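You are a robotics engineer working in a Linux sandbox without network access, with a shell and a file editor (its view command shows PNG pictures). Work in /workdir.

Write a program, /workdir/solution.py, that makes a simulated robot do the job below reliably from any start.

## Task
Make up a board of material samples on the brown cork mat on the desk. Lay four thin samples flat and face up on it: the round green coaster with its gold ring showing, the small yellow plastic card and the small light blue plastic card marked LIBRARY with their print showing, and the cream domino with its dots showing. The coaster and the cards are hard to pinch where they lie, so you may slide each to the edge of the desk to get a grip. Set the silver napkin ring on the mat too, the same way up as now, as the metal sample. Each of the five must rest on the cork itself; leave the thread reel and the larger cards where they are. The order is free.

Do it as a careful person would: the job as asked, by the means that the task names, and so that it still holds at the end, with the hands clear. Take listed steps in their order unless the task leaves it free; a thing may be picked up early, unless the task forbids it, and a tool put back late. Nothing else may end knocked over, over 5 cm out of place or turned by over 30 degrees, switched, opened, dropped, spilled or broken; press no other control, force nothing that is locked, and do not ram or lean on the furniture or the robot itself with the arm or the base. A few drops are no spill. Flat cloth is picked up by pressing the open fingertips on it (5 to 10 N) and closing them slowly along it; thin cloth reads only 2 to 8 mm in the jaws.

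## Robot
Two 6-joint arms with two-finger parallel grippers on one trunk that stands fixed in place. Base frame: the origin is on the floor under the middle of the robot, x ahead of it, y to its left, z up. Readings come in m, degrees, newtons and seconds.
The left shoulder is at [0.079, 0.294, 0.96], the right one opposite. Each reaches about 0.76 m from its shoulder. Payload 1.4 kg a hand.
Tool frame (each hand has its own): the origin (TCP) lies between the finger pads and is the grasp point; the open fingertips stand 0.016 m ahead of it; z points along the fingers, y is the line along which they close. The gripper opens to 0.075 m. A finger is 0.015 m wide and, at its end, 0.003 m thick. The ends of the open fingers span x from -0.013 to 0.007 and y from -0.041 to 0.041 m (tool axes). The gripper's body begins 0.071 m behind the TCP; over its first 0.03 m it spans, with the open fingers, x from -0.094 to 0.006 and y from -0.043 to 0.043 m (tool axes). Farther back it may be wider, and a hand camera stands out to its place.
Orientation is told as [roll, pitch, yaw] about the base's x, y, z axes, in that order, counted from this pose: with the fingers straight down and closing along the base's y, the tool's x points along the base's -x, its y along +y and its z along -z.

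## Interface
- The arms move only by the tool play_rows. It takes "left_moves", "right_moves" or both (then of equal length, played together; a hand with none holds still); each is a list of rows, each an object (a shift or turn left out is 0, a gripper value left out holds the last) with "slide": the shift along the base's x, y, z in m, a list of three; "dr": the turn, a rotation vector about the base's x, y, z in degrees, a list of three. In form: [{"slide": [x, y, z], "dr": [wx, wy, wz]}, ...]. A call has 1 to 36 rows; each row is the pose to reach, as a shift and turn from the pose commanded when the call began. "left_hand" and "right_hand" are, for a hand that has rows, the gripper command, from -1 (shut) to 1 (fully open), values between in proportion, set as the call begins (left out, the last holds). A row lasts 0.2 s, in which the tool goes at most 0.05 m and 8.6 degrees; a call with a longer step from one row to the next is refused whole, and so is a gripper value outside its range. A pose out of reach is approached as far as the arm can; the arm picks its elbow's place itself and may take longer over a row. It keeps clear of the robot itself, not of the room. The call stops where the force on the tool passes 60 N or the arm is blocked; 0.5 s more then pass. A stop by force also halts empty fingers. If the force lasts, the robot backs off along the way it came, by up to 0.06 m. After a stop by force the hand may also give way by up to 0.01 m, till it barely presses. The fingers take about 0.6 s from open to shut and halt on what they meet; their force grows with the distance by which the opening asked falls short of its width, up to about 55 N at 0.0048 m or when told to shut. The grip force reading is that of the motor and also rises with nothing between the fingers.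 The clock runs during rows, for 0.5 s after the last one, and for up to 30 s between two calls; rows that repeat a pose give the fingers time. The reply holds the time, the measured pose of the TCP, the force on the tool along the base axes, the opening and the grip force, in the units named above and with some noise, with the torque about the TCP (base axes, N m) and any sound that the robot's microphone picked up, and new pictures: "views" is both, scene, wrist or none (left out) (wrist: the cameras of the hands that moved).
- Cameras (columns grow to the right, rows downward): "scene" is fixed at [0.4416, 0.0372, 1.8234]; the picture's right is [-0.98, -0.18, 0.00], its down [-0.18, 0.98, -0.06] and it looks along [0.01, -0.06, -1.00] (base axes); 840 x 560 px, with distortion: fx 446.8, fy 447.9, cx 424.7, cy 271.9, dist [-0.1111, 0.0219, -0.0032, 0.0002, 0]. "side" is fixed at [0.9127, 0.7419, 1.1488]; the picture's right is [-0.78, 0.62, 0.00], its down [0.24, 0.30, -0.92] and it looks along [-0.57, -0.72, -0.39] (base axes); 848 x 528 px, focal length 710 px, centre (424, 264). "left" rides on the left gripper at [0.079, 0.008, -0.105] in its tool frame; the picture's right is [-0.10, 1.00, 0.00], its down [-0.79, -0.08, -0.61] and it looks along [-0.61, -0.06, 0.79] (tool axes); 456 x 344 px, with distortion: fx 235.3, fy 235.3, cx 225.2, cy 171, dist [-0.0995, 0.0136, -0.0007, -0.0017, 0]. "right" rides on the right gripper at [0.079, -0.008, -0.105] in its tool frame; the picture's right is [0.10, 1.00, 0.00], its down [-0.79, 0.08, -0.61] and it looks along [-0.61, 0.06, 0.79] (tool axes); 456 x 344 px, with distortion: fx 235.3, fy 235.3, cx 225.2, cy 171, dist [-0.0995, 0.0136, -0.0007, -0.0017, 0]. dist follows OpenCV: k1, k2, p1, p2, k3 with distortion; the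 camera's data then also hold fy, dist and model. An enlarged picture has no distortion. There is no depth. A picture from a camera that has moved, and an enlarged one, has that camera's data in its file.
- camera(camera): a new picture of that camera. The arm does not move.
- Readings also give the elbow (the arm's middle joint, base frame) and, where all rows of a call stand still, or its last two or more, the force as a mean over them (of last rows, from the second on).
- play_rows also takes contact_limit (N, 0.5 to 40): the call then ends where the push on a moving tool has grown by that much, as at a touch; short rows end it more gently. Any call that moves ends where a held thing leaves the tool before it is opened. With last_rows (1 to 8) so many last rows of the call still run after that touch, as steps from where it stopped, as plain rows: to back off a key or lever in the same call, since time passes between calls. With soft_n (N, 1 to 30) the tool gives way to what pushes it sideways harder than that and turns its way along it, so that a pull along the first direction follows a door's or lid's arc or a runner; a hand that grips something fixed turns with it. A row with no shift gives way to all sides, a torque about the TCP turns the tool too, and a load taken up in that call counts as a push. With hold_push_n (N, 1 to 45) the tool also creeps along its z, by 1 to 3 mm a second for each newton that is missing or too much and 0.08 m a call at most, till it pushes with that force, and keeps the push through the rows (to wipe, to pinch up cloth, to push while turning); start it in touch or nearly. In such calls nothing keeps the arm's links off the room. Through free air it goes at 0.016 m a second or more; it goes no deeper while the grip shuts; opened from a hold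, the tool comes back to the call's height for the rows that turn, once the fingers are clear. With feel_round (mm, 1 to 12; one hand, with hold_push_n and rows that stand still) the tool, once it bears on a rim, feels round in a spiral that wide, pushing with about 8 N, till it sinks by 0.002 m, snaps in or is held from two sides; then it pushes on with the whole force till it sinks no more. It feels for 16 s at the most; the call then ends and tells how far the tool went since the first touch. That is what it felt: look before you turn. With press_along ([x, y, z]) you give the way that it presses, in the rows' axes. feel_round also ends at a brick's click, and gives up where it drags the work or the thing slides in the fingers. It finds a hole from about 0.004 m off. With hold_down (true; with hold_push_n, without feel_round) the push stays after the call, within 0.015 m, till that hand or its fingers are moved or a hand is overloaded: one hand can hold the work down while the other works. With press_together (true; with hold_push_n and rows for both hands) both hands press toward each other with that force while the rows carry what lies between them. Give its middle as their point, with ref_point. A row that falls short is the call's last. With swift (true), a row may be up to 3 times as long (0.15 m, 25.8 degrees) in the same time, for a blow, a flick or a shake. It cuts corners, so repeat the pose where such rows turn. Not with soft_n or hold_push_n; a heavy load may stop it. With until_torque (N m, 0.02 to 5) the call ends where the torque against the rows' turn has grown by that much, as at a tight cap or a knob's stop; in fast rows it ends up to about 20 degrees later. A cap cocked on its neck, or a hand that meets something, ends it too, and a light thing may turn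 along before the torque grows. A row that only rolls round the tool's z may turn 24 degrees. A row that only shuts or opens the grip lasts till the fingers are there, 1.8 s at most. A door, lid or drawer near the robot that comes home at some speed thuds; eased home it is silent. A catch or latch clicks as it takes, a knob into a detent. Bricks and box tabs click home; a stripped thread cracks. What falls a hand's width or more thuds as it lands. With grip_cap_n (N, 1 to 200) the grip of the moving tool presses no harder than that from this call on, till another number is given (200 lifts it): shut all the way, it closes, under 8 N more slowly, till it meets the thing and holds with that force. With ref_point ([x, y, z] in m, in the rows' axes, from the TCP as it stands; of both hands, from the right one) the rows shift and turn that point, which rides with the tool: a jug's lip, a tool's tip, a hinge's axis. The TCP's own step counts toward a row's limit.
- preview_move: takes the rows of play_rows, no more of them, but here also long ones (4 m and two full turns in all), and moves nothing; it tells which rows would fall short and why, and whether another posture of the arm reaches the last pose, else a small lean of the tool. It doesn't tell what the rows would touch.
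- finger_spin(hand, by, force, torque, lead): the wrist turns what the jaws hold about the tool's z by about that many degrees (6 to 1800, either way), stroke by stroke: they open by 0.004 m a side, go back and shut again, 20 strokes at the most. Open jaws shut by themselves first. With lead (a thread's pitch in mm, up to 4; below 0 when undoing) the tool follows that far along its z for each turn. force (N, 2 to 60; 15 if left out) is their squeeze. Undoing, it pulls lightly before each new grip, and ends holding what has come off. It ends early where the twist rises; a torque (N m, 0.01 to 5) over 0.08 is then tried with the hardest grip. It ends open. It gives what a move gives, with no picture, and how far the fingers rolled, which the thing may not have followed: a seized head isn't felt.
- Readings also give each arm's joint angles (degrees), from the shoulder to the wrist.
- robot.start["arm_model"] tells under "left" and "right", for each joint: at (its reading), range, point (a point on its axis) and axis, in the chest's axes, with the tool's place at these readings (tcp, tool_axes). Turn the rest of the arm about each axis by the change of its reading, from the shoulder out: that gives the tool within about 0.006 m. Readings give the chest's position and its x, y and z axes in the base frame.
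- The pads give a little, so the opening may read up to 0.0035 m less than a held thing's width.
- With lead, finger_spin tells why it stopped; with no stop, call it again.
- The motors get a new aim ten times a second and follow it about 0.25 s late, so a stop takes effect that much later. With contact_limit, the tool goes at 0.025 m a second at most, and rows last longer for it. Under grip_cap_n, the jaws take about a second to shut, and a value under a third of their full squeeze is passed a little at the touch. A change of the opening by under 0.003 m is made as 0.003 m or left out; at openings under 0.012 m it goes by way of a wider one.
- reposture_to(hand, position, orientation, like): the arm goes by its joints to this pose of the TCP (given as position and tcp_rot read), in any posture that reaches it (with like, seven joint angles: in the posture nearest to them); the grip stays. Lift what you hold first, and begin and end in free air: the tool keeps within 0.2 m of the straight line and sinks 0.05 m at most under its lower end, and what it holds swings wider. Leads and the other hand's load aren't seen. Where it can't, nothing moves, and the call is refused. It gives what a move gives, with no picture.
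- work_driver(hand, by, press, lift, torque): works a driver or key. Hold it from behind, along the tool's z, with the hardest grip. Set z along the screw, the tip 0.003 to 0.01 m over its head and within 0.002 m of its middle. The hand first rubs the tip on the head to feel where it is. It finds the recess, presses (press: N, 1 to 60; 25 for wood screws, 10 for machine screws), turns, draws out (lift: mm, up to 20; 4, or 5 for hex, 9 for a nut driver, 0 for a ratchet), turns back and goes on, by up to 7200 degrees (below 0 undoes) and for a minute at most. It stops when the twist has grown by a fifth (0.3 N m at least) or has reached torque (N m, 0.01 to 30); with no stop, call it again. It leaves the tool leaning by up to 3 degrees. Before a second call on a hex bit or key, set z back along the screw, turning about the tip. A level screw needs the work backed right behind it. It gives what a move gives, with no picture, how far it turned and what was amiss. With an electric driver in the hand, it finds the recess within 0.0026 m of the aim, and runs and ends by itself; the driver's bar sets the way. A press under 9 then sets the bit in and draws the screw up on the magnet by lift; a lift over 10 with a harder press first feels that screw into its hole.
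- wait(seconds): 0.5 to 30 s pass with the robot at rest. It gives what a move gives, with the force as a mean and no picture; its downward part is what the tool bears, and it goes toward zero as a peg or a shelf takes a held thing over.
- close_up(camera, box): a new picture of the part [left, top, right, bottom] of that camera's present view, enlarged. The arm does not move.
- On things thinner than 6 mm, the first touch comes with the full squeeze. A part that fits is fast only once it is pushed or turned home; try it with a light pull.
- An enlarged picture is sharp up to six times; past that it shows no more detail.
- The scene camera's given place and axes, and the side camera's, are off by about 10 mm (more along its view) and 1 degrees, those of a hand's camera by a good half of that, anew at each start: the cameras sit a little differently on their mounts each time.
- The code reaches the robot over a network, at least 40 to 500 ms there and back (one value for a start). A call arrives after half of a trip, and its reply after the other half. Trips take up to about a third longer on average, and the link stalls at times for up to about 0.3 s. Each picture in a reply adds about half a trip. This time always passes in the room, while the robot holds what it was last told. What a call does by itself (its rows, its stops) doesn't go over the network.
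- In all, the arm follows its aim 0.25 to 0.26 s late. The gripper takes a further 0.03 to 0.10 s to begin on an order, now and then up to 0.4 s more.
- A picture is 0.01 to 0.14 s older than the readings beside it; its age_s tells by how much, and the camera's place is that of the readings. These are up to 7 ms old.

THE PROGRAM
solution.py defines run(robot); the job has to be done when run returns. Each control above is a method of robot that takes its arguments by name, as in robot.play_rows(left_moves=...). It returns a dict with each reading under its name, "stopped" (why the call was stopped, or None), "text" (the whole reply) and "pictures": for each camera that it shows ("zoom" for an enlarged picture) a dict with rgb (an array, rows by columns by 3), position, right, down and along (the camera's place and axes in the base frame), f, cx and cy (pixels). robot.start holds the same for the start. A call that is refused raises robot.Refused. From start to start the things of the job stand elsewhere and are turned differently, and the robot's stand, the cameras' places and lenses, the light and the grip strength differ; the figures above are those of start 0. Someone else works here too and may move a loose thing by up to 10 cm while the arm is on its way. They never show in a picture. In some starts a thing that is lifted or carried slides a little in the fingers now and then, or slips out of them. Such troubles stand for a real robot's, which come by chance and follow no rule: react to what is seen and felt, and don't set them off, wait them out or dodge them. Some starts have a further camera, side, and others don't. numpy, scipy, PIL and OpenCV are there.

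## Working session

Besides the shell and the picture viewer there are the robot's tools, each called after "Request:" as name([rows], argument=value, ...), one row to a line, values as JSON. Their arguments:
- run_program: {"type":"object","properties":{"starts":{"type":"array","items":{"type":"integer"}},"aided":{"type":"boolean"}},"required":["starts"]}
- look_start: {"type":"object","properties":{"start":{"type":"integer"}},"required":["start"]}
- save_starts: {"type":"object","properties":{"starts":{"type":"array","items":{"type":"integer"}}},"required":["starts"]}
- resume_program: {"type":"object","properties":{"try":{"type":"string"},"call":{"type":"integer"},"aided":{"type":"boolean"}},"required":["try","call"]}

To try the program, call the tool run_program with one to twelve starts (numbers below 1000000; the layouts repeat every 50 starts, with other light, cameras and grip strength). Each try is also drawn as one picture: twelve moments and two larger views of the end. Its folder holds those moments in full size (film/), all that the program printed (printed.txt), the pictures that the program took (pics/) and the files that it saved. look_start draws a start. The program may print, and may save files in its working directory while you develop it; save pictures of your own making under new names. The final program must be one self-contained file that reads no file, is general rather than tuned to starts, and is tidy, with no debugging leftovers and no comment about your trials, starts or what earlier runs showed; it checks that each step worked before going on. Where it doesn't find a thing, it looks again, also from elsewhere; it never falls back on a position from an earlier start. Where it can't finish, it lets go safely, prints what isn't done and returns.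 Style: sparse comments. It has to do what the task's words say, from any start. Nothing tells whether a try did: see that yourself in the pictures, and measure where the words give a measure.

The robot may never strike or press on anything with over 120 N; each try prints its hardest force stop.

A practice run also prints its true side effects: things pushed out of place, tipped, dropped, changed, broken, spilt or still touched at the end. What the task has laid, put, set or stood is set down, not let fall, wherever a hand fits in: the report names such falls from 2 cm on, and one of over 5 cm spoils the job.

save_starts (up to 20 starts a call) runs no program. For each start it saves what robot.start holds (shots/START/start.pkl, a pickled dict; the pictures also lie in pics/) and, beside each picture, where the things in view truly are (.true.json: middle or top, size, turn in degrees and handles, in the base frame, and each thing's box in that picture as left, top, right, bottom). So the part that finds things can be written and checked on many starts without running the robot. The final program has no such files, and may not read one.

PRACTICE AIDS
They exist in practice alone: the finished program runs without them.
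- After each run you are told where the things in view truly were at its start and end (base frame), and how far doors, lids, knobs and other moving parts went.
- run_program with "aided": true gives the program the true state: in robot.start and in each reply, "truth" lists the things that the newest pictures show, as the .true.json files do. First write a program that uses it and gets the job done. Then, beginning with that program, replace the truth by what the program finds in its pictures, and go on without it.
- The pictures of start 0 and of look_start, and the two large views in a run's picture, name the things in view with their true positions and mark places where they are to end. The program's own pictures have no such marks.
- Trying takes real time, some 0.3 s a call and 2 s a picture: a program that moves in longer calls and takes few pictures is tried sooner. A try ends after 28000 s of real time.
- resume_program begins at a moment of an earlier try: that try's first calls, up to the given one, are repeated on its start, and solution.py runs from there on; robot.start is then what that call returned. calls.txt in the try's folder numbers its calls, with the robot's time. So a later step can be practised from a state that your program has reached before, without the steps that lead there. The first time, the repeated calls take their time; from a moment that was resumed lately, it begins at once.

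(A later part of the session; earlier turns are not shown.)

```bash
cd /workdir && cat src/p4_plan.py
```

```text
# ---------------------------------------------------------------- planning

SLACK = 4 * DEG
TOUCH = 30 * DEG  # a pinched thing's slope when its far side meets the mat
LOOSE = 0.03  # the opening that lets a pinched thing slide off the under finger
REACH = {"coaster": 0.72, "yellow card": 0.71, "blue card": 0.71, "domino": 0.655, "ring": 0.655}


def combinations(*ranges):
    return [axis.ravel() for axis in np.meshgrid(*ranges, indexing="ij")]


def approach(tip, axes, height=0.05):
    return tip + height * UP - 0.6 * height * axes[..., 2] * [1, 1, 0], axes


def grasp_height(kind, pitch):
    """The fingertips' height over the foot of a thing that is held by its sides."""
    return (0.006 if kind == "ring" else 0.0) + 0.005 * np.cos(pitch)


def inset(desk, kind):
    """How far inside the edge the middle of an overhanging thing is to stay."""
    return max(0.010, extent(kind, desk.things[kind], np.arctan2(desk.inward[1], desk.inward[0])) - 0.03)


@dataclass
class Hold:
    """How a hand stands to a thing: fingertips at offset and heading at turn in the thing's own axes."""
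    kind: str
    offset: np.ndarray
    turn: float
    pitch: float
    roll: float
    score: float

    def at(self, pose, z, pitch=None):
        return (point(pose[..., :2] + turned(self.offset, pose[..., 2]), z),
                attitude(pose[..., 2] + self.turn, self.pitch if pitch is None else pitch, self.roll))

    def underside(self):
        """The held thing's lower rim, in tool axes from the fingertips."""
        flat = self.kind in FLAT
        tip, axes = self.at(np.zeros(3), SIZE[self.kind][2] / 2 if flat else grasp_height(self.kind, self.pitch),
                            0.0 if flat else self.pitch)
        return (point(rim(self.kind, count=64), 0.0) - tip) @ axes

    @property
    def ahead(self):
        """How far a pinched thing stands out beyond the fingertips."""
        return self.underside()[:, 2].max()

    @property
    def bite(self):
        """How far a pinched thing reaches into the jaws."""
        edge = self.underside()
        return -edge[(edge[:, 0] < 0.009) & (edge[:, 0] > edge[:, 2] - 0.008), 2].min(initial=0)

    @property
    def width(self):
        return SIZE[self.kind][2] if self.kind in FLAT else 2 * extent(self.kind, np.zeros(3), self.turn + np.pi / 2)

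    def touching(self, pose, level):
        """The hand's pose when the held thing first meets a surface."""
        if self.kind not in FLAT:
            return self.at(pose, level + grasp_height(self.kind, self.pitch))
        tip, axes = self.at(pose, level + self.ahead * np.sin(TOUCH) + self.width / 2 * np.cos(TOUCH), TOUCH)
        return tip + (self.ahead * (1 - np.cos(TOUCH)) + self.width / 2 * np.sin(TOUCH)) * forward(axes), axes

    def releasing(self, pose, level, pitch, withdrawn=False):
        """The hand's pose with the under fingertip just off the surface, beneath a thing's near side or behind it."""
        tip, axes = self.at(pose, level + (0.009 if withdrawn else 0.007), pitch)
        tip += (LOOSE / 2 + 0.003) * axes[..., 1] * np.sign(axes[..., 2:, 1])
        return tip - (self.bite + 0.016 if withdrawn else 0.003) * forward(axes), axes


def best_clear(score, room_of, wanted, least, batch=120):
    """The index and worth of the best candidate once the room round it counts too; None if all are too tight."""
    order = np.argsort(-score)[:np.isfinite(score).sum()]
    best = None
    for first in range(0, len(order), batch):
        some = order[first:first + batch]
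        if best and best[1] >= score[some[0]]:
            break
        room = room_of(some)
        worth = np.where(room > least, score[some] - np.maximum(1 - room / wanted, 0), -np.inf)
        if worth.max() > (best[1] if best else -np.inf):
            best = some[worth.argmax()], worth.max()
    return best


def strain(arm, tip, axes):
    """A cost for a stretched elbow and a rolled wrist."""
    q = arm.model.joints(tip, axes)
    return 3 * np.maximum(1 - q[..., 2] / (55 * DEG), 0) ** 2 + abs(q[..., 5]) / 4


def plan_pinch(desk, arm, kind, pose):
    """The best way to take a thing that overhangs the edge by its faces."""
    across = np.arctan2(desk.inward[1], desk.inward[0])
    yaw, pitch, roll, aside = combinations(across + np.arange(-56, 57, 8) * DEG, np.arange(10, 41, 5) * DEG,
                                           [-np.pi / 2, np.pi / 2], np.arange(-0.04, 0.041, 0.005))
    axes, level = attitude(yaw, pitch, roll), attitude(yaw, 0.0, roll)[:, :2].swapaxes(1, 2)
    face = hand_points(0)[0]
    face = face[face[:, 1] == 0]
    standoff = 0.0035 + (face[face[:, 2] > -0.03] @ axes[:, :2].swapaxes(1, 2) @ desk.inward).max(1)
    xy = pose[:2] - np.outer(desk.depth(pose) + standoff, desk.inward) + np.outer(aside, turned(desk.inward, np.pi / 2))
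    pad = np.column_stack(combinations(np.linspace(-0.009, 0.007, 5), [0], np.linspace(-0.022, 0, 8)))
    overlap = np.clip(0.3 - distance(kind, pose, xy[:, None] + pad @ level) / 0.004, 0, 1).mean(1)
    lever = turned(pose[:2] - xy, -yaw)
    tips = point(xy, DESK - 0.003)
    behind = tips - 0.05 * forward(axes)
    slack = np.min([arm.slack(tip, axes) for tip in (tips, behind, behind + 0.08 * UP, tips + 0.06 * UP)], 0)
    score = overlap - abs(lever[:, 1]) / 0.08 - pitch / (80 * DEG)
    score[(slack < SLACK) | (overlap < 0.35)] = -np.inf
    best = best_clear(score, lambda i: np.minimum(desk.room(tips[i], axes[i], 0.04, (kind,)),
                                                  desk.room(behind[i], axes[i], 0.02, (kind,))), 0.015, 0.003)
    if best is None:
        return None
    i, worth = best
    return Hold(kind, turned(xy[i] - pose[:2], -pose[2]), yaw[i] - pose[2], pitch[i], roll[i], worth)


def plan_grasp(desk, arm, kind, pose, turns):
    """The best way to take the domino or the ring by its sides."""
    turn, pitch, back = combinations(turns, np.arange(44, 91, 2) * DEG, [0.0] if kind in ROUND else [-0.008, 0, 0.008])
    width = 2 * extent(kind, np.zeros(3), turn + np.pi / 2)
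    lead = 0.012 * np.cos(pitch) if kind in ROUND else 0.004 * np.cos(pitch) - back * (width < 0.03)
    offset = lead[:, None] * heading(turn)
    tips = point(pose[:2] + turned(offset, pose[2]), desk.height_at(pose) + grasp_height(kind, pitch))
    axes = attitude(pose[2] + turn, pitch)
    slack = np.minimum(arm.slack(tips, axes), arm.slack(*approach(tips, axes, 0.07)))
    score = -abs(pitch - 62 * DEG) / (40 * DEG) - width / 0.1 - strain(arm, tips, axes) - abs(back) / 0.08
    score[slack < SLACK] = -np.inf
    skip = (kind, "mat") if desk.height_at(pose) > DESK else (kind,)
    best = best_clear(score, lambda some: np.array([desk.room(tips[i], axes[i], width[i] + 0.018, skip) for i in some]),
                      0.014, 0.001)
    return best and Hold(kind, offset[best[0]], turn[best[0]], pitch[best[0]], 0.0, best[1])


def plan_holds(desk, arm, kind, pose):
    """Ways to pick a thing up, the best first."""
    if kind in FLAT:
        holds = [plan_pinch(desk, arm, kind, pose)]
    else:
        turns = np.arange(0, 360, 6 if kind in ROUND else 90).reshape(4, -1) * DEG
        holds = [plan_grasp(desk, arm, kind, pose, quarter) for quarter in turns]
    return sorted(filter(None, holds), key=lambda hold: -hold.score)


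def along(stops, step):
    return np.vstack([np.linspace(a, b, 2 + int(norm(b - a) / step)) for a, b in zip(stops, stops[1:])])


def path_gap(desk, kind, stops):
    """The least gap to other things on a slide through stops, forgiving those that are tight at its start."""
    poses = along(stops, 0.006)
    lines = [gaps(kind, poses, other, pose) for other, pose in desk.things.items()
             if other != kind and not (other == "mat" and desk.height_at(stops[-1]) > DESK)]
    lines.append(desk.room_to_clutter(point(rim(kind, poses[:, None]), DESK)).min(1))
    return min((line + np.maximum(0.012 - line[0] - 0.25 * norm(poses - poses[0]), 0)).min() for line in lines)


def plan_press(desk, arm, kind, stops):
    """How the shut fingertips can bear on a thing all along a slide through stops."""
    pose = stops[0]
    yaw, pitch, roll = combinations(np.arange(-90, 91, 10) * DEG, np.arange(30, 91, 5) * DEG, [-np.pi / 2, 0, np.pi / 2])
    axes = attitude(yaw, pitch, roll)
    supported = desk.things["mat"][:2] - pose[:2] if desk.height_at(stops[-1]) > DESK else desk.inward
    spot = 0.012 * (kind in FLAT) * supported / max(norm(supported), 0.05)
    heel = np.where(roll == 0, 0.004 * np.minimum(3 * np.cos(pitch), 1), 0.018 * np.cos(pitch) ** 2)
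    lead = spot + heel[:, None] * heading(yaw)
    tips = point(along(stops, 0.03)[:, None, :2] + lead, desk.height_at(pose) + SIZE[kind][2])
    slack = np.minimum(arm.slack(tips - 0.01 * UP, axes), arm.slack(*approach(tips, axes))).min(0)
    score = -abs(pitch - 70 * DEG) / (50 * DEG) - abs(roll) / 3 - strain(arm, tips, axes).max(0)
    score[slack < SLACK] = -np.inf
    best = best_clear(score, lambda i: desk.room(tips[:, i], axes[i], 0, (kind, "mat")).min(0), 0.015, -0.001, 30)
    if best is None:
        return None
    i, worth = best
    return Hold(kind, turned(lead[i], -pose[2]), yaw[i] - pose[2], pitch[i], roll[i], worth)


def plan_slide_to_edge(desk, arm, kind):
    """The stops and the press of the best slide to a place where the thing can be pinched."""
    pose = desk.things[kind]
    nearest = pose - np.r_[(desk.depth(pose) - inset(desk, kind)) * desk.inward, 0]
    best, plan = -np.inf, None
    for aside in sorted(np.arange(-0.24, 0.241, 0.015), key=abs):
        end = nearest + np.r_[aside * turned(desk.inward, np.pi / 2), 0]
        if 0.85 - norm(end - pose) / 0.6 < best:
            break
        routes = [[pose, end]]
        if path_gap(desk, kind, routes[0]) < 0.008:
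            routes += [[pose, np.r_[xy, pose[2]], end] for xy in grid((pose + end)[:2] / 2, 0.09, 0.03)
                       if desk.depth(xy) > 0.03]
        rooms = np.array([path_gap(desk, kind, stops) for stops in routes])
        worth = [-norm(np.diff(stops, axis=0)).sum() / 0.6 - 0.1 * (len(stops) - 2) for stops in routes]
        worth = np.where(rooms > 0.003, worth - np.maximum(1 - rooms / 0.012, 0), -np.inf)
        if worth.max() + 0.85 <= best:
            continue
        pinch = plan_pinch(desk, arm, kind, end)
        if pinch and worth.max() + pinch.score > best:
            press = plan_press(desk, arm, kind, routes[worth.argmax()])
            if press:
                best, plan = worth.max() + pinch.score, (routes[worth.argmax()], press)
    return plan


def plan_shift(desk, arm, kind, ends, suits=lambda end: True):
    """The stops and the press of a straight slide to the first of some ends that will do."""
    for end in ends:
        stops = [desk.things[kind], end]
        press = path_gap(desk, kind, stops) > 0.002 and suits(end) and plan_press(desk, arm, kind, stops)
        if press:
            return stops, press
    return None


def plan_nudge(desk, arm, kind):
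    """A slide that brings a thing which lies partly on the cork wholly onto it."""
    pose = desk.things[kind]
    ends = point(grid(pose[:2], 0.15, 0.004), pose[2])
    room = np.min([border(kind, ends, other) if name == "mat" else gaps(kind, ends, name, other)
                   for name, other in desk.things.items() if name != kind], 0)
    order = np.argsort(0.05 * norm(ends - pose) - np.minimum(room, 0.012))
    return plan_shift(desk, arm, kind, ends[order][room[order] > 0.003][:300:3])


def plan_fetch(desk, arm, kind):
    """A slide that brings the domino to where it can be grasped."""
    pose = desk.things[kind]
    ends = point(grid(pose[:2], 0.12, 0.03), pose[2])
    ends = ends[(desk.depth(ends) > 0.06) & (norm(ends - pose) > 0.02) & (arm.away(ends) < 0.64)]
    ends = ends[gaps(kind, ends, "mat", desk.things["mat"]) > 0.01]
    return plan_shift(desk, arm, kind, ends[np.argsort(norm(ends - pose))], lambda end: plan_holds(desk, arm, kind, end))


def plan_place(desk, arm, hold, yaw, later):
    """The pose on the mat and the hand's pitch that leave the most room all round, also for the later things."""
    mat, top = desk.things["mat"], DESK + SIZE["mat"][2]
    spots = np.column_stack(combinations(np.linspace(-0.108, 0.108, 37), np.linspace(-0.072, 0.072, 25)))
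    spots = mat[:2] + turned(spots, mat[2])
    flat = hold.kind in FLAT

    def crowding(room):
        return np.exp(-np.maximum(room, -0.03) / 0.006)

    def choices(kind, yaws):
        poses = np.column_stack([np.repeat(spots, len(yaws), 0), np.tile(yaws, len(spots))])
        rooms = [border(kind, poses, mat) + 0.001, desk.depth(poses) - extent(kind, poses, 0.0) + 0.015]
        rooms += [gaps(kind, poses, other, pose) for other, pose in desk.things.items()
                  if other not in ("mat", hold.kind) and (kind == hold.kind or other not in later)]
        keep = np.min(rooms, 0) > 0.003
        return poses[keep], crowding(np.array(rooms)).sum(0)[keep]

    def stations(poses, pitch):
        releases = [hold.releasing(poses, top, pitch, withdrawn) for withdrawn in (False, True) if flat]
        return [hold.touching(poses, top)] + releases

    def costs(kind, layout):
        return options[kind][1] + sum(crowding(gaps(kind, options[kind][0], other, options[other][0][i]))
                                      for other, i in layout.items() if other != kind)

    def room(some):
        return np.min([desk.room(tips, axes, LOOSE if flat else hold.width + 0.012, (hold.kind, "mat"))
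                       for tips, axes in stations(poses[some], pitches[some])], 0)

    poses, cost = choices(hold.kind, np.arange(-90, 91, 7.5) * DEG - hold.turn)
    pitches = np.full(len(poses), np.nan)
    for pitch in np.array([44, 49, 54]) * DEG if flat else [hold.pitch]:
        slack = np.min([arm.slack(tips + lift * UP, axes) for tips, axes in stations(poses, pitch) for lift in (0, 0.03)], 0)
        pitches[slack > SLACK + 3 * DEG] = pitch
    cost = np.where(np.isnan(pitches), np.inf, cost + flat * (54 * DEG - pitches))
    cost += 0.03 * np.arccos(np.cos(poses[:, 2] - yaw)) + 0.1 * strain(arm, *stations(poses, 54 * DEG)[flat])
    if not np.isfinite(cost).any():
        return None
    options = {hold.kind: (poses, cost)}
    for kind, arms in later.items():
        others, other_cost = choices(kind, mat[2] + np.array([0] if kind in ROUND else [0, np.pi / 2]))
        if len(others):
            away = np.min([other.away(others) for other in arms], 0)
            options[kind] = others, other_cost + crowding(REACH[kind] + 0.005 - away)

    random, layouts = np.random.default_rng(0), []
    for _ in range(1 + 12 * len(later)):
        layout = {kind: random.integers(len(option[0])) for kind, option in options.items()}
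        for kind in 4 * list(random.permutation(list(options))):
            layout[kind] = costs(kind, layout).argmin()
        layouts.append((sum(costs(kind, layout)[i] + options[kind][1][i] for kind, i in layout.items()), layout))
    total, layout = min(layouts, key=lambda entry: entry[0])
    best = best_clear(-2 * costs(hold.kind, layout), room, 0.006, -0.001)
    trace("layout", total / 2, best, {k: options[k][0][i].round(3) for k, i in layout.items()}, level=2)  #D
    return best and (poses[best[0]], pitches[best[0]])


def plan_carry(desk, arm, hold, tip, axes):
    """Joint targets that keep a held thing low and over the desk, and clear of what is in the way."""
    start, frame = arm.pose
    turn = rotvec(axes @ frame.T)
    bend = abs(arm.model.joints(tip, axes) - arm.q)[3:5].max()
    count = 4 + int(max(norm(tip - start), 0.2 * norm(turn), 0.6 * bend) / 0.014)
    s = (1 - np.cos(np.linspace(0, np.pi, count)))[:, None] / 2
    frames = Rotation.from_rotvec(s * turn).as_matrix() @ frame
    load = hold.underside()[::2]
    load = np.vstack([load, (load[::2] + load.mean(0)) / 2]) @ frames.swapaxes(1, 2)
    lifts = np.r_[np.arange(0, 0.02, 0.004), np.arange(0.02, 0.09, 0.01)]
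    best, plan = np.inf, None
    for bulge in grid(np.zeros(2), 0.6, 0.3) * norm(tip - start):
        tips = start + s * (tip - start) + 2 * s * (1 - s) * point(bulge, 0.0)
        raised = tips + lifts[:, None, None] * UP
        under = raised[:, :, None] + load
        room = np.minimum(desk.room_to_things(under), under[..., 2] - DESK).min(-1)
        clear = np.minimum(room, desk.room(raised, frames, hold.width)) > 0.009
        lift = lifts[np.minimum((~clear).sum(0), len(lifts) - 1)]
        lift = (lift - 0.7 * np.maximum(norm(tips[:, None] - tips) - 0.02, 0)).max(1)
        path = arm.model.joints(tips + np.outer(lift, UP), frames)
        brink = np.clip(1 - desk.depth(under[0].mean(1)) / 0.05, 0, 2)
        over = desk.room_to_things(point(under[0, ..., :2], DESK), ("mat",)).min(1) < 0
        cost = (norm(np.diff(tips, axis=0)) * (1 + lift / 0.01 + 8 * brink + 2 * over)[1:]).sum()
        if arm.chain.slack(path).min() > 1.5 * DEG and cost < best:
            best, plan = cost, np.vstack([path[:1], path])
    if plan is None:
        raise Setback(f"there is no way to carry the {hold.kind}")
    return plan
```

```bash
cd /workdir && cat src/p5_job.py
```

```text
# ---------------------------------------------------------------- the job

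PRESS = 3.5  # newtons on a thing that is slid
ROUNDS = 40


class Job:
    def __init__(self, robot):
        self.robot, self.desk = robot, Desk(robot)
        self.arms = [Arm(robot, "left"), Arm(robot, "right")]
        self.tries, self.slides, self.doubted, self.latest = Counter(), Counter(), {}, None

    # Getting about

    def travel(self, arm, goal, opening):
        """Swings the empty hand to goal joints, arching over what is in the way."""
        def path_at(arch, s):
            return arm.q + np.outer(s, goal - arm.q) - np.outer(np.sin(np.pi * s), [0, arch, 0, 0, 0, 0])

        def shortfall(arch):
            s = np.linspace(0, 1, 31)
            tips, axes = arm.model.pose(path_at(arch, s))
            widest = max(opening, arm.opening)
            fingers = tips[:, None] + hand_points(widest)[0] @ axes.swapaxes(1, 2)
            room = np.minimum(self.desk.room(tips, axes, widest), self.desk.room_to_desk(fingers).min(1))
            wanted = np.minimum(0.035, np.minimum(room[0] + 0.1 * s, room[-1] + 0.1 * (1 - s)) - 0.004)
            return max((wanted - room).max(), -arm.chain.slack(path_at(arch, s)).min(), 0)

        arch = 0 if self.desk.clutter is None else min(np.arange(0, 25, 3) * DEG, key=shortfall)
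        trace("travel", arm.side, goal / DEG, "arch", arch / DEG, self.desk.clutter is not None and shortfall(arch), level=1 if self.desk.clutter is not None and shortfall(arch) > 0.003 else 2)  #D
        arm.play(arm.eased(partial(path_at, arch), 0.04), opening, learn=0.15)

    def park(self, arm):
        tip, axes = arm.pose
        if tip[2] < DESK + 0.045:
            if abs(axes[2, 1]) > 0.7 and self.desk.depth(tip) < 0.005 and arm.opening > 0.01:
                arm.line(tip - (0.045 + self.desk.depth(tip)) * forward(axes), axes)
            arm.line(*approach(*arm.pose), step=0.025)
        if abs(arm.q - arm.rest).max() > 4 * DEG:
            self.travel(arm, arm.rest, OPEN)

    def hover(self, arm, kind, tip, axes, opening):
        self.travel(arm, arm.model.joints(tip, axes), opening)
        self.confirm(self.desk.sight(arm), kind)

    # Looking

    def confirm(self, view, kind):
        """Stops a step whose thing seems to have moved, unless the scene camera has since shown it unmoved."""
        pose = self.desk.things[kind]
        if self.desk.still_there(view, kind) or kind in self.doubted and moved_by(kind, pose, self.doubted[kind]) < 0.002:
            return
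        self.doubted[kind] = pose
        raise Setback(f"the {kind} isn't where it was")

    def viewpoints(self, arm, targets):
        """Joints from which the hand camera faces one of some map points, with that point's index and distance."""
        yaw, pitch, roll, away, target = combinations(np.arange(-75, 76, 15) * DEG, np.arange(25, 91, 13) * DEG,
                                                      np.arange(-90, 91, 45) * DEG, [0.27, 0.34, 0.42], range(len(targets)))
        axes = attitude(yaw, pitch, roll)
        gaze = axes @ arm.model.mount[1] @ [0, -0.35, 0.94]
        tips = point(np.array(targets)[target, :2], DESK) - away[:, None] * gaze - axes @ arm.model.mount[0]
        qs = arm.model.joints(tips, axes)
        usable = (arm.chain.slack(qs) > 8 * DEG) & (tips[:, 2] > DESK + 0.125) & (gaze[:, 2] < -0.6)
        usable &= (tips[:, 1] * arm.outward > -0.12) & (tips[:, 0] > 0.33) & (qs[:, 1] > -115 * DEG)
        return qs[usable], target[usable], away[usable]

    def register(self, arm):
        """Shows the hand camera the mat and the flat things from many postures."""
        desk = self.desk
        marks = {kind: desk.things[kind] for kind in OUTLINED if kind in desk.things}
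        qs, target, away = self.viewpoints(arm, [pose for kind, pose in marks.items()
                                                 if kind == "mat" or self.arms_for(kind)[0] is arm])
        arm.model.forget()
        visited = [(away - abs(qs[:, 4:]).sum(1) - 10 * target).argmax()]
        while len(arm.model.fixes) < 8:
            if len(visited) > 16:
                raise Setback(f"the {arm.side} arm couldn't be registered to the desk")
            self.travel(arm, qs[visited[-1]], OPEN)
            arm.mounted = arm.mounted or arm.find_mount()
            if arm.mounted or len(visited) > 7:
                desk.sight(arm)
            novelty = norm((qs[:, None] - qs[visited]) * [2, 1, 1, 1, 1, 0.7]).min(1)
            visited.append((novelty - 10 * target * (len(arm.model.fixes) < 3)).argmax())
        self.travel(arm, arm.rest, 0)
        arm.idle_squeeze = arm.squeeze
        desk.survey()
        trace("registered", arm.model.values[:3] * 1000, arm.model.values[3:] / DEG, arm.idle_squeeze)  #D
        if any(moved_by(kind, pose, desk.things.get(kind, pose)) > 0.003 for kind, pose in marks.items()):
            raise Setback("things moved while the arm was registered")
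        arm.registered = True

    def missing(self):
        return [kind for kind in ("mat",) + SAMPLES if kind not in self.desk.things]

    def search(self, arm):
        """Looks for the missing things with a hand camera."""
        desk = self.desk
        for y, depth in itertools.product(np.array([0.02, 0.24, 0.46]) * arm.outward, (0.08, 0.22)):
            target = np.array([(desk.offset + depth - desk.inward[1] * y) / desk.inward[0], y])
            qs, _, away = self.viewpoints(arm, [target])
            if self.missing() and len(qs):
                steepness = -(arm.model.pose(qs)[1] @ arm.model.mount[1] @ [0, -0.35, 0.94])[:, 2]
                self.travel(arm, qs[(steepness - away - 0.1 * abs(qs[:, 5])).argmax()], 0)
                desk.locate(from_above([desk.sight(arm)]), self.missing())
                trace("search", self.missing())  #D
        self.park(arm)

    def look(self):
        for arm in self.arms:
            self.park(arm)
        self.desk.survey()
        if self.missing():
            self.desk.survey(0.42)
        for arm in self.arms:
            if not arm.registered and "mat" in self.desk.things:
                self.register(arm)
        for arm in self.arms:
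            if arm.registered and self.missing() and self.tries["search"] < 4:
                self.search(arm)
        self.tries["search"] += bool(self.missing())

    # Handling

    def slide(self, arm, stops, press):
        """Drags a thing through stops under the shut fingertips."""
        desk, kind = self.desk, press.kind
        z = max(map(desk.height_at, stops)) + SIZE[kind][2] + 0.004 * np.cos(press.pitch)
        tips, axes = press.at(np.array(stops), z)
        axes = axes[0]
        trace("SLIDE", kind, arm.side, np.array(stops)[:, :2].ravel(), np.array([stops[0][2] + press.turn, press.pitch, press.roll]) / DEG, press.score)  #D
        self.hover(arm, kind, *approach(tips[0], axes), 0)
        arm.reach(tips[0] + 0.008 * UP, axes, within=0.002)
        down = -PRESS * (1 + 0.3 * min(self.slides[kind], 3)) * UP
        arm.line(tips[0], axes, step=0.004)
        arm.line(tips[0] - 0.001 * UP, axes, start=(tips[0], axes), push=down)
        trace("pressed", (arm.pose[0] - tips[0]) * 1000)  #D
        peek(tips[0])  #D
        if kind in FLAT:
            self.confirm(arm.view(), kind)
        self.slides[kind] += 1
        last = stops[-1] - stops[-2]
        short = [stops[-1] - last * left / norm(last) for left in (0.035, 0.012, 0.004) if left < norm(last) - 0.002]
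        aim, trail = tips[0], np.zeros(2)
        for goal in [*stops[1:-1], *short, stops[-1], stops[-1]]:
            tip = press.at(goal, z)[0]
            start, aim = aim, tip + point(trail, 0.0)
            drag = 0.3 * norm(down) * (aim - start) / (norm(aim - start) + 1e-9)
            arm.line(aim, axes, step=0.008, start=(start, axes), push=down + drag)
            reckoned = goal + (arm.pose[0] - tip) * [1, 1, 0]
            seen = follow_outlined(arm.view(), kind, reckoned, desk.height_at(goal), 0.75) if kind in FLAT else None
            now = reckoned if seen is None or norm(seen[:2] - reckoned[:2]) > 0.012 else seen
            trace("slid", (arm.pose[0] - tip) * 1000, "now", (now - goal)[:2] * 1000, "trail", trail * 1000)  #D
            if (stops[-1] - now)[:2] @ last[:2] < 0.002 * norm(last) and norm(stops[-1] - goal) < 0.005:
                break
            trail = np.clip(trail + 0.7 * (goal - now)[:2], -0.016, 0.016)
        peek(tips[-1])  #D
        arm.line(arm.pose[0] + 0.015 * UP, arm.pose[1], step=0.008)

    def pinch(self, arm, hold):
        """Takes an overhanging thing by its faces and tips it up about its far side."""
        rise = hold.bite * np.tan(hold.pitch)
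        tip, axes = hold.at(self.desk.things[hold.kind], DESK + (hold.width - rise) / 2)
        behind = tip - min(hold.bite + 0.018, 0.05) * forward(axes)
        snug = rise * np.cos(hold.pitch) + hold.width
        trace("PINCH", hold.kind, arm.side, "depth", self.desk.depth(self.desk.things[hold.kind]), "bite", hold.bite, hold.pitch / DEG, hold.score, arm.model.joints(tip, axes) / DEG)  #D
        self.hover(arm, hold.kind, behind + 0.08 * UP, axes, OPEN)
        arm.reach(behind, axes, within=0.003, opening=snug + 0.026, step=0.02)
        arm.reach(tip, axes, within=0.0015)
        peek(tip)  #D
        arm.grip(max(snug + 0.005, 0.013))
        lifted = point(tip[:2], DESK + hold.width / 2 + hold.ahead * np.sin(hold.pitch))
        arm.play(arm.straight(arm.pose, (lifted, axes))(np.array([0.6, 0.9, 1, 1, 1])), opening=0)
        peek(tip)  #D
        trace("pinched", arm.opening, arm.squeeze, (arm.pose[0] - lifted) * 1000)  #D
        arm.line(lifted + point(0.02 * self.desk.inward, 0.009), axes)

    def grasp(self, arm, hold):
        """Takes the domino or the ring by its sides."""
        kind = hold.kind
        tip, axes = hold.touching(self.desk.things[kind], self.desk.foot(kind))
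        trace("GRASP", kind, arm.side, hold.width, hold.pitch / DEG, hold.score, arm.model.joints(tip, axes) / DEG)  #D
        opening = self.desk.spread(tip, axes, hold)
        self.hover(arm, kind, *approach(tip, axes, 0.07), opening)
        arm.reach(tip + (SIZE[kind][2] + 0.004) * UP, axes, within=0.002)
        self.confirm(arm.view(), kind)
        arm.line(tip, axes, step=0.006, push=-1.2 * (kind == "domino") * UP)
        trace("lowered", (arm.pose[0] - tip) * 1000)  #D
        arm.grip(0)
        peek(tip)  #D
        trace("grasped", arm.opening, arm.squeeze, (arm.pose[0] - tip) * 1000)  #D
        if abs(arm.opening + 0.001 - hold.width) > 0.004:
            arm.grip(opening)
            raise Setback(f"the {kind} wasn't caught squarely")
        arm.line(tip + 0.012 * UP, axes)

    def recheck(self, arm, hold):
        """Looks at the held thing and the mat; True if either has shifted enough to plan afresh."""
        desk = self.desk
        view = desk.enlarged(desk.things["mat"][:2], 0.2)
        shifted = not desk.still_there(view, "mat")
        if shifted:
            known = dict(desk.things)
            desk.survey()
            desk.things = {kind: desk.things.get(kind, pose) for kind, pose in known.items()}
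            shifted = moved_by("mat", known["mat"], desk.things["mat"]) > 0.003
        desk.sight(arm)
        if hold.kind in FLAT:
            tip, axes = arm.pose
            level_tip, level_axes = hold.at(np.zeros(3), DESK + hold.width / 2, 0.0)
            levelling = level_axes @ axes.T
            view.origin, view.axes = level_tip + levelling @ (view.origin - tip), levelling @ view.axes
            seen = follow_outlined(view, hold.kind, np.zeros(3), DESK)
            if seen is not None:
                seen[2] *= hold.kind not in ROUND
                hold.offset, hold.turn = turned(hold.offset - seen[:2], -seen[2]), hold.turn - seen[2]
                shifted |= moved_by(hold.kind, np.zeros(3), seen) > 0.005
        return shifted

    def set_down(self, arm, hold, pose, pitch):
        """Lowers the held thing till it touches; a pinched one then slides off the steepened under finger."""
        level = self.desk.height_at(pose)
        tip, axes = hold.touching(pose, level)
        trace("SET", hold.kind, pose, pitch / DEG, arm.model.joints(tip, axes) / DEG)  #D
        arm.reach(tip + 0.006 * UP, axes, within=0.002)
        arm.line(tip - 0.001 * UP, axes, step=0.004, push=-1.0 * (hold.kind not in FLAT) * UP)
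        peek(tip)  #D
        if hold.kind in FLAT:
            arm.line(*hold.releasing(pose, level, pitch), opening=LOOSE, step=0.025)
            trace("  lowered", (arm.pose[0] - hold.releasing(pose, level, pitch)[0]) * 1000)  #D
            peek(tip)  #D
            arm.line(*hold.releasing(pose, level, pitch, withdrawn=True), step=0.006)
            peek(tip)  #D
        else:
            arm.grip(hold.width - 0.0005)
            arm.line(*arm.pose, opening=self.desk.spread(tip, axes, hold))
            arm.line(tip + 0.035 * UP, axes)

    def deliver(self, arm, hold, place):
        """Picks a thing up and puts it on the mat; if that fails, it is put down where it is."""
        desk = self.desk
        try:
            (self.pinch if hold.kind in FLAT else self.grasp)(arm, hold)
            del desk.things[hold.kind]
            self.slides[hold.kind] = 0
            for _ in range(3):
                if not arm.holds():
                    raise Setback(f"the {hold.kind} isn't in the fingers")
                tip, axes = hold.touching(place[0], DESK + SIZE["mat"][2])
                arm.play(plan_carry(desk, arm, hold, tip + 0.01 * UP, axes), learn=0.3)
                if not self.recheck(arm, hold):
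                    return self.set_down(arm, hold, *place)
                place = plan_place(desk, arm, hold, place[0][2], self.later(hold.kind))
                if place is None:
                    break
            raise Setback(f"there is no place for the {hold.kind}")
        except Setback:
            if arm.holds():
                trace("PUT DOWN")  #D
                tip, axes = arm.pose
                level = axes @ attitude(0.0, np.arcsin(-axes[2, 2]), hold.roll).T
                yaw = np.arctan2(level[1, 0], level[0, 0]) - hold.turn
                xy = tip[:2] - turned(hold.offset, yaw)
                self.set_down(arm, hold, np.r_[xy + max(0.06 - desk.depth(xy), 0) * desk.inward, yaw], 45 * DEG)
            raise

    # Choosing

    def arms_for(self, kind):
        """The arms that may reach a thing, the nearer one first."""
        away = [norm(self.desk.things[kind][:2] - arm.chain.base[:2]) for arm in self.arms]
        return [self.arms[i] for i in np.argsort(away) if away[i] <= max(min(away), REACH[kind])]

    def pending(self):
        return [kind for kind in SAMPLES if not self.desk.on_cork(kind)]

    def later(self, kind):
        return {other: self.arms_for(other)[:1] if other in self.desk.things else self.arms
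                for other in self.pending() if other != kind}

    def next_step(self, arm, kind):
        """What an arm can do to bring a thing nearer its place, as a function; None if nothing."""
        desk, pose = self.desk, self.desk.things[kind]
        astride = kind != "ring" and gaps(kind, pose, "mat", desk.things["mat"]) < -0.015
        slide = astride and plan_nudge(desk, arm, kind)
        if not slide and (kind not in FLAT or desk.depth(pose) < inset(desk, kind) + 0.002 + 0.002 * self.slides[kind]):
            for hold in plan_holds(desk, arm, kind, pose):
                place = plan_place(desk, arm, hold, pose[2], self.later(kind))
                if place:
                    return partial(self.deliver, arm, hold, place)
        if not slide and kind != "ring":
            slide = (plan_slide_to_edge if kind in FLAT else plan_fetch)(desk, arm, kind)
        return partial(self.slide, arm, *slide) if slide else None

    def advance(self):
        """Takes one step with one of the things that aren't in place; False if there is none to take."""
        desk = self.desk
        seen = [kind for kind in self.pending() if {kind, "mat"} <= desk.things.keys()]
        for kind in sorted(seen, key=lambda kind: (self.tries[kind] // 5, kind != self.latest)):
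            for arm in self.arms_for(kind):
                step = self.next_step(arm, kind)
                if step:
                    self.tries[kind] += 1
                    self.latest = kind
                    step()
                    return True
                trace("NO STEP", kind, arm.side)  #D
        return False

    def work(self):
        idle = 0
        for turn in range(ROUNDS + 1):
            try:
                self.look()
                if not self.pending() or turn == ROUNDS or idle == 3:
                    break
                idle = 0 if self.advance() else idle + 1
            except (Setback, self.robot.Refused) as setback:
                trace("SETBACK", setback)  #D
                print(f"Looking again: {setback}.")
        for kind in self.pending():
            print(f"Not done: the {kind} " + ("isn't in place on the mat." if kind in self.desk.things else "wasn't found."))


def run(robot):
    Job(robot).work()
```

```bash
cd /workdir && ls; ls dev; cat dev/build.sh; cat dev/sum.py; cat dev/tr.sh; cat dev/ed.py; cat dev/lib.py; ls runs | tail -30; cat dev/dbg*.py 2>/dev/null | head -120
```

```text
__pycache__
dev
pics
runs
shots
solution.py
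src
start0
view
base.py
base2.py
build.sh
cal0.pkl
cal0.py
cal1.py
ed.py
geo.py
kin.py
lib.py
mont.py
peeks.py
sum.py
t_vis.py
tail.py
tr.sh
vis0.py
#!/bin/bash
# build.sh dev|peek|final
cd /workdir
if [ "$1" = final ]; then cat src/p?_*.py | grep -v '#D$' > solution.py
else (cat src/p?_*.py dev/tail.py; [ "$1" = peek ] && echo "PEEK = True" || echo "PEEK = False"; echo "$2") > solution.py; fi
python3 -m py_compile solution.py && wc -l solution.py
import sys,re,glob,os
exec(open('/workdir/dev/lib.py').read())
for d in sorted(glob.glob(f'/workdir/runs/{sys.argv[1]}_start*'),key=lambda d:int(d.split('start')[-1])):
    L=[l for l in open(d+'/trace.txt') if not l.startswith('~')]
    ev=[]
    for l in L:
        m=re.match(r'\[(\d+)\] (SLIDE|PINCH|GRASP) (\w)',l)
        if m: ev.append(m[2][0].lower()+m[3].upper())
        m=re.match(r'\[(\d+)\] (SETBACK|NO STEP|PUT DOWN|CRASH|search|travel|FLIP)(.*)',l)
        if m: ev.append(f'<{m[1]} {m[2] if m[2]!="SETBACK" else ""}{m[3][-60:] if m[2]!="travel" else m[3][-12:]}>')
        m=re.match(r'\[(\d+)\].*(heard.*)',l)
        if m: ev.append(f'<{m[1]} {m[2]}>')
    s=[l for l in L if ' survey ' in l][-1]
    T={k.strip():np.array([float(x),float(y),float(a)*DEG]) for k,x,y,a in re.findall(r' ([a-z ]+):([-\d.]+),([-\d.]+),([-\d]+)',s)}
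    ks=[k for k in SAMPLES if k in T]
    b=min(border(k,T[k],T['mat']) for k in ks) if 'mat' in T else -9; g=min(gaps(k,T[k],o,T[o]) for k in ks for o in ks if o!=k)
    print(d.split('start')[-1],L[-1].strip(),f'n={len(ks)} border={b*1000:.0f} gap={g*1000:.0f}',' '.join(ev))
#!/bin/bash
# tr.sh run from to [v]
awk -v a=$2 -v b=$3 -v v=$4 '{ if (match($0,/^~?\[[0-9]+\]/)) { n=substr($0,RSTART,RLENGTH); verbose=(substr(n,1,1)=="~"); gsub(/[^0-9]/,"",n); n+=0 } if (n>=a && n<=b && (v=="v" || !verbose)) print }' runs/$1/trace.txt | grep -v -e 'ring?' -e 'reel?' -e ' peek' | sed -E 's/np.float64//g; s/([0-9]\.[0-9]{4})[0-9]+/\1/g; s/  +/ /g' | cut -c1-230
def edit(p,*pairs):
    s=open(p).read()
    for a,b in pairs:
        assert s.count(a)==1,(p,a,s.count(a))
        s=s.replace(a,b)
    open(p,'w').write(s)
def between(p,a,b,new):
    s=open(p).read(); i=s.index(a); j=s.index(b,i) if b else len(s)
    open(p,'w').write(s[:i]+new+s[j:])
import pickle,sys,glob,numpy as np
np.set_printoptions(precision=2,suppress=True,linewidth=200)
exec(''.join(l for f in sorted(glob.glob('/workdir/src/p?_*.py')) for l in open(f)))
def trace(*a,level=1):
    if VERBOSE>=level: print(*a)
VERBOSE=0
def moves(run):
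    f=open(f'/workdir/runs/{run}/moves.pkl','rb'); out=[]
    while True:
        try: out.append(pickle.load(f))
        except EOFError: return out
def start_of(s): return pickle.load(open(f'/workdir/shots/{s}/start.pkl','rb'))
def jac(c,q):
    t0,a0=c.forward(q); t,a=c.forward(q+1e-5*np.eye(6))
    return np.hstack([t-t0,rotvec(a@a0.T)]).T/1e-5
003_start0
004_start0
004_start23
004_start33
004_start9
005_start0
006_start0
007_start0
008_start0
008_start1
009_start2
009_start3
009_start4
009_start5
009_start6
009_start7
009_start8
009_start9
```

```bash
cd /workdir && python3 dev/sum.py 009; nproc; free -g
```

```text
2 [299] cpu 43.19 n=5 border=8 gap=16 sC pC sY sY pY <155  the yellow card isn't where it was> pY sB pB gD <242  the domino isn't where it was> gD gR
3 [302] cpu 48.62 n=5 border=7 gap=5 sC <60  the coaster isn't where it was> sC pC <89  the coaster isn't where it was> pC sY sY <147  the yellow card isn't where it was> sY pY <174  the yellow card isn't where it was> pY sB pB gD <253  the domino isn't where it was> gD gR
4 [300] cpu 44.42 n=5 border=9 gap=11 sC pC sY pY sB pB <165  the blue card isn't where it was> pB sB sD sD gD <250  the domino isn't where it was> gD gR
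5 [242] cpu 36.24 n=5 border=8 gap=6 sC pC sY pY sB pB gD <190  the domino isn't where it was> gD gR
6 [281] cpu 40.04 n=5 border=13 gap=6 sC <69  the coaster isn't where it was> sC pC sY pY sB pB gD <226  the domino isn't where it was> gD gR
7 [366] cpu 54.11 n=5 border=5 gap=8 sC sC <83  the coaster isn't where it was> sC pC <108  the coaster isn't where it was> pC sY sY pY sB sB pB sD <263  the domino isn't where it was> sD sD <287  the domino isn't where it was> sD gD <314  the domino isn't where it was> gR gD
8 [258] cpu 36.8 n=5 border=7 gap=12 sC pC sY pY sB pB sD gD <207  the domino isn't where it was> gD gR
9 [269] cpu 38.58 n=5 border=11 gap=13 sC <63  the coaster isn't where it was> sC pC sY pY sB <159  the blue card isn't where it was> sB pB gD <215  the domino isn't where it was> gD gR
2
               total        used        free      shared  buff/cache   available
Mem:               3           0           3           0           0           3
Swap:              0           0           0
```

```bash
cd /workdir && cat dev/tail.py; ls runs/009_start7; dev/tr.sh 009_start7 50 135
```

```text
# ---- development hooks
import pickle, time, traceback
np.set_printoptions(precision=4, suppress=True, linewidth=250)
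_T = open("trace.txt", "w"); _S = {"n": 0, "t": 0}
def _f(a):
    if isinstance(a, (np.ndarray, float, np.floating)):
        a = np.asarray(a, float); return str(np.round(a, 4 if a.size and np.nanmax(abs(a)) < 1.0 else 2))
    return str(a)
def trace(*a, level=1):
    _T.write(("" if level == 1 else "~") + f"[{_S['n']}] " + " ".join(map(_f, a)) + "\n"); _T.flush()
_L = open("moves.pkl", "wb")
def trace_reply(arm, r):
    s = arm.side; aims = arm.__dict__.pop("sent", None)
    pickle.dump(dict(n=_S["n"], side=s, aims=aims, q=arm.q, F=r[s + "_contact_force"], T=r[s + "_wrist_torque"], lag=arm.lag.copy(), values=arm.model.values), _L); _L.flush()
    x = [l for l in r["text"].split("\n") if not l.startswith(("left_", "right_", "chest", "time")) and "allow a turn" not in l and "mean" not in l]
    trace("  play", s, r["time_s"], arm.pose[0], "w", arm.opening, r[s + "_grasp_force"], "F", r[s + "_contact_force"], *x, level=1 if x else 2)
def trace_survey(desk):
    trace("survey", desk.inward, desk.offset, " ".join(f"{k}:{p[0]:.3f},{p[1]:.3f},{p[2]/DEG:.0f}" for k, p in desk.things.items()))
    im = desk.top.rgb[..., ::-1].copy(); im[(desk.clutter > 0) & (desk.clutter < 0.0015)] = (0, 255, 0)
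    for k, p in desk.things.items():
        cv2.polylines(im, [desk.top.pixel(rim(k, p), desk.foot(k) + SIZE[k][2]).round().astype(np.int32)], True, (255, 0, 0), 1)
    n, o = desk.inward, desk.offset
    cv2.polylines(im, [desk.top.pixel(np.array([[(o - n[1] * y) / n[0], y] for y in (-.7, .7)])).round().astype(np.int32)], True, (0, 0, 255), 1)
    cv2.imwrite(f"map{_S['n']:03d}.jpg", im)
    t = desk.top; pickle.dump((cv2.imencode(".png", t.rgb)[1], t.origin, t.axes, t.matrix, t.white, dict(desk.things), n, o, _S.get("truth")), open(f"top{_S['n']:03d}.pkl", "wb"))
def peek(P, half=70):
    r = _S["robot"]
    if not PEEK or "side" not in r.start["pictures"]: return
    v = View.of(r.start["pictures"]["side"]); u, w = v.pixel(np.asarray(P[:2]), P[2])
    half = int(min(170, half * 0.6 / norm(v.origin - P)))
    u = int(np.clip(u, half * 1.6, 847 - half * 1.6)); w = int(np.clip(w, half, 527 - half))
    r.close_up(camera="side", box=[int(u - half * 1.6), w - half, int(u + half * 1.6), w + half]); trace("peek")
class _Spy:
    def __init__(s, r): s._r = r; s.start = r.start; s.Refused = r.Refused
    def __getattr__(s, name):
        def call(**kw):
            out = getattr(s._r, name)(**kw); _S["n"] += 1
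            if out.get("truth"):
                for x in out["truth"]:
                    if x["name"] in ("coaster", "cork mat", "expired card", "domino", "napkin ring"):
                        key = (x["name"], tuple(x["centre"]), x.get("yaw"), x.get("tilt"))
                        if key not in _S: _S[key] = 1; trace("    TRUE", *key)
            return out
        return call
_run = run
def run(robot):
    _S["robot"] = _Spy(robot); t = time.process_time()
    try: _run(_S["robot"])
    except Exception: trace("CRASH", traceback.format_exc()); raise
    finally: trace("cpu", time.process_time() - t)
calls.txt
film
film.png
map005.jpg
map030.jpg
map054.jpg
map077.jpg
map089.jpg
map106.jpg
map113.jpg
map137.jpg
map159.jpg
map180.jpg
map202.jpg
map223.jpg
map240.jpg
map261.jpg
map268.jpg
map285.jpg
map292.jpg
map307.jpg
map320.jpg
map340.jpg
map353.jpg
map366.jpg
moves.pkl
pics
printed.txt
solution.py
top005.pkl
top030.pkl
top054.pkl
top077.pkl
top089.pkl
top106.pkl
top113.pkl
top137.pkl
top159.pkl
top180.pkl
top202.pkl
top223.pkl
top240.pkl
top261.pkl
top268.pkl
top285.pkl
top292.pkl
top307.pkl
top320.pkl
top340.pkl
top353.pkl
top366.pkl
trace.txt
[54] survey [0.9999 0.0117] 0.4733 mat:0.583,0.010,176 coaster:0.539,-0.168,27 yellow card:0.563,-0.295,44 blue card:0.638,0.242,14 domino:0.734,-0.199,-115 ring:0.601,0.329,0 reel:0.696,-0.293,0
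[54] registered [-4.86 6.9 8.01] [-0.16 -0.3 -0.73 0.27 -0.12 -4.93 1.15 2.29 0.07 0.05 0.36 0.18 0.04 -0.02 0.01 0.03 0.03 0.05 -0.6 0.71] 40.6
[54] SLIDE coaster right [ 0.5393 -0.1679 0.4932 -0.1684] [10. 70. 0.] -0.0139
[56] sight right [('mat', 101, 0.96), ('coaster', 80, 0.66), ('yellow card', 66, 1.0)] [ 4.09 -2.85 -0.02] [ 0.2433 -0.2412 0.0379]
[56] follow coaster 80 1.0 [-1.41 1.06 0. ]
[56] there? coaster [-1.41 1.06]
[57] reached [ 0.5558 -0.1669 0.7517] miss [0.54 0.2 1.3 ]
[59] pressed [-5.49 -1.77 -7.44]
[60] follow coaster 70 0.6575 [-2.67 0.91 0. ]
[60] there? coaster [-2.67 0.91]
[61] TRUE coaster (0.517, -0.174, 0.731) -178.0 0
[62] follow coaster 70 0.7397 [3.02 2.8 0. ]
[62] slid [-6.01 -2.49 -7.3 ] now [-6.01 -2.49] trail [0. 0.]
[63] TRUE coaster (0.498, -0.172, 0.731) -178.0 0
[64] follow coaster 70 0.6712 [3.18 2.73 0. ]
[64] slid [-1.75 0.49 -7.39] now [-1.75 0.49] trail [4.21 1.74]
[65] TRUE coaster (0.491, -0.174, 0.731) -178.0 0
[66] follow coaster 62 0.5846 [3.29 2.91 0. ]
[66] slid [-1.25 -0.63 -7.47] now [-1.25 -0.63] trail [5.43 1.4 ]
[67] TRUE coaster (0.487, -0.173, 0.731) -178.0 0
[68] follow coaster 60 0.7619 [3.46 2.99 0. ]
[68] slid [-0.59 -0.22 -7.06] now [2.87 2.77] trail [6.31 1.84]
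[69] TRUE coaster (0.486, -0.175, 0.731) -178.0 0
[70] follow coaster 58 0.5902 [3.26 3.02 0. ]
[70] slid [-1.51 -2.2 -7.6 ] now [-1.51 -2.2 ] trail [ 4.3 -0.1]
[71] TRUE coaster (0.486, -0.176, 0.731) -178.0 0
[77] survey [0.9999 0.0117] 0.4733 mat:0.583,0.010,176 coaster:0.498,-0.171,90 yellow card:0.563,-0.295,44 blue card:0.638,0.242,14 domino:0.734,-0.199,-115 ring:0.601,0.329,0 reel:0.696,-0.293,0
[77] SLIDE coaster right [ 0.4981 -0.1705 0.4931 -0.1556] [10. 70. 0.] -0.0229
[79] sight right [('mat', 117, 0.97), ('coaster', 60, 0.45), ('yellow card', 76, 0.99), ('blue card', 22, 0.82)] [ 1.27 -1.93 -0.93] [-0.085 0.081 -0.0054]
[79] follow coaster 60 1.0 [-1.3 1.09 0. ]
[79] there? coaster [-1.3 1.09]
[80] reached [ 0.514 -0.1701 0.7509] miss [ 0.0095 -0.3942 0.5695]
[82] pressed [-3.76 -1.01 -7.75]
[83] follow coaster 58 0.541 [-2.63 0.7 0. ]
[83] there? coaster None
[83] SETBACK the coaster isn't where it was
[89] survey [0.9999 0.0117] 0.4733 mat:0.583,0.010,176 coaster:0.498,-0.171,72 yellow card:0.563,-0.295,44 blue card:0.638,0.242,14 domino:0.734,-0.199,-115 ring:0.601,0.329,0 reel:0.696,-0.293,0
[89] SLIDE coaster right [ 0.498 -0.1706 0.4931 -0.1556] [10. 70. 0.] -0.024
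[91] sight right [('mat', 118, 1.0), ('coaster', 61, 0.51), ('yellow card', 74, 0.99), ('blue card', 23, 0.7)] [ 0.8366 -0.8981 -0.067 ] [0.0193 0.0654 0.0791]
[91] follow coaster 61 1.0 [-0.9955 0.6114 0. ]
[91] there? coaster [-0.9955 0.6114]
[92] reached [ 0.5149 -0.1707 0.75 ] miss [ 0.9122 -0.9523 -0.3717]
[94] pressed [-4. -0.58 -7.09]
[95] follow coaster 61 0.6094 [-2.01 1.56 0. ]
[95] there? coaster [-2.01 1.56]
[96] TRUE coaster (0.483, -0.169, 0.731) -178.0 0
[97] follow coaster 53 0.5536 [2.51 1.68 0. ]
[97] slid [-6.78 2.23 -7.49] now [-6.78 2.23] trail [0. 0.]
[98] TRUE coaster (0.487, -0.162, 0.731) -177.0 0
[99] follow coaster 55 0.6034 [2.13 1.16 0. ]
[99] slid [ 0.98 2.76 -7.11] now [0.98 2.76] trail [ 4.74 -1.56]
[106] survey [0.9999 0.0117] 0.4733 mat:0.583,0.010,176 coaster:0.499,-0.157,76 yellow card:0.563,-0.295,44 blue card:0.638,0.242,14 domino:0.734,-0.199,-115 ring:0.601,0.329,0 reel:0.696,-0.293,0
[106] PINCH coaster right depth 0.0239 bite 0.0189 15.0 0.544 [ 43.49 -24.45 109.86 -53.79 -56.36 -68.55]
[108] sight right [('mat', 78, 0.9), ('coaster', 47, 0.98)] [ 4.92 -0.17 9.84] [-0.0619 0.0258 -0.379 ]
[108] follow coaster 47 0.78 [-14.28 -0.09 0. ]
[108] there? coaster [-14.28 -0.09]
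[108] SETBACK the coaster isn't where it was
[113] survey [0.9999 0.0117] 0.4733 mat:0.583,0.010,176 coaster:0.499,-0.157,72 yellow card:0.563,-0.295,44 blue card:0.638,0.242,14 domino:0.734,-0.199,-115 ring:0.601,0.329,0 reel:0.696,-0.293,0
[113] PINCH coaster right depth 0.0239 bite 0.0188 15.0 0.5448 [ 43.49 -23.36 109.04 -53.9 -56.2 -68.27]
[115] sight right [('mat', 84, 0.76), ('coaster', 47, 1.0)] [3.35 0.42 5.08] [-0.3909 0.0367 0.3114]
[115] follow coaster 47 0.96 [-6.82 -0.52 0. ]
[115] there? coaster [-6.82 -0.52]
[116] reached [ 0.4353 -0.1414 0.7352] miss [ 0.6306 0.7924 -0.2751]
[117] reached [ 0.4712 -0.1516 0.7356] miss [0.9828 0.3733 0.1083]
[119] TRUE coaster (0.485, -0.164, 0.743) -178.0 15
[119] pinched 0.0051 52.9 [-0.56 -1.55 -0.38]
[120] TRUE coaster (0.505, -0.163, 0.75) -178.0 15
[121] TRUE coaster (0.519, -0.094, 0.767) -176.0 26
[122] TRUE coaster (0.523, -0.023, 0.772) -175.0 30
[123] follow mat 103 1.0 [-0.1155 0.0349 0.0355]
[123] there? mat [-0.1155 0.0349]
[124] sight right [('mat', 93, 0.99)] [1.01 3.61 3.03] [ 0.303 0.0668 -0.2547]
[124] follow coaster 24 1.0 [-3.38 4. 0. ]
[125] TRUE coaster (0.527, -0.026, 0.771) -176.0 30
[126] follow mat 102 1.0 [-0.1057 0.028 0.0286]
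[126] there? mat [-0.1057 0.028 ]
[127] sight right [('mat', 94, 0.99)] [0.65 0.76 3.65] [-0.0821 0.5228 -0.1434]
[127] follow coaster 25 1.0 [-0.7057 -0.2225 0. ]
[127] SET coaster [ 0.53 -0.02 1.25] 54.0 [ 49.7 -29.88 70.1 16.65 -51.79 -45.22]
[128] TRUE coaster (0.528, -0.024, 0.766) -176.0 30
[128] reached [ 0.5198 -0.0136 0.7881] miss [ 0.15 -1.03 1.01]
[129] TRUE coaster (0.529, -0.023, 0.761) -176.0 30
[130] TRUE coaster (0.528, -0.023, 0.747) -177.0 10
[130] lowered [-0.6456 0.5039 0.0762]
[131] TRUE coaster (0.527, -0.022, 0.738) -177.0 0
```

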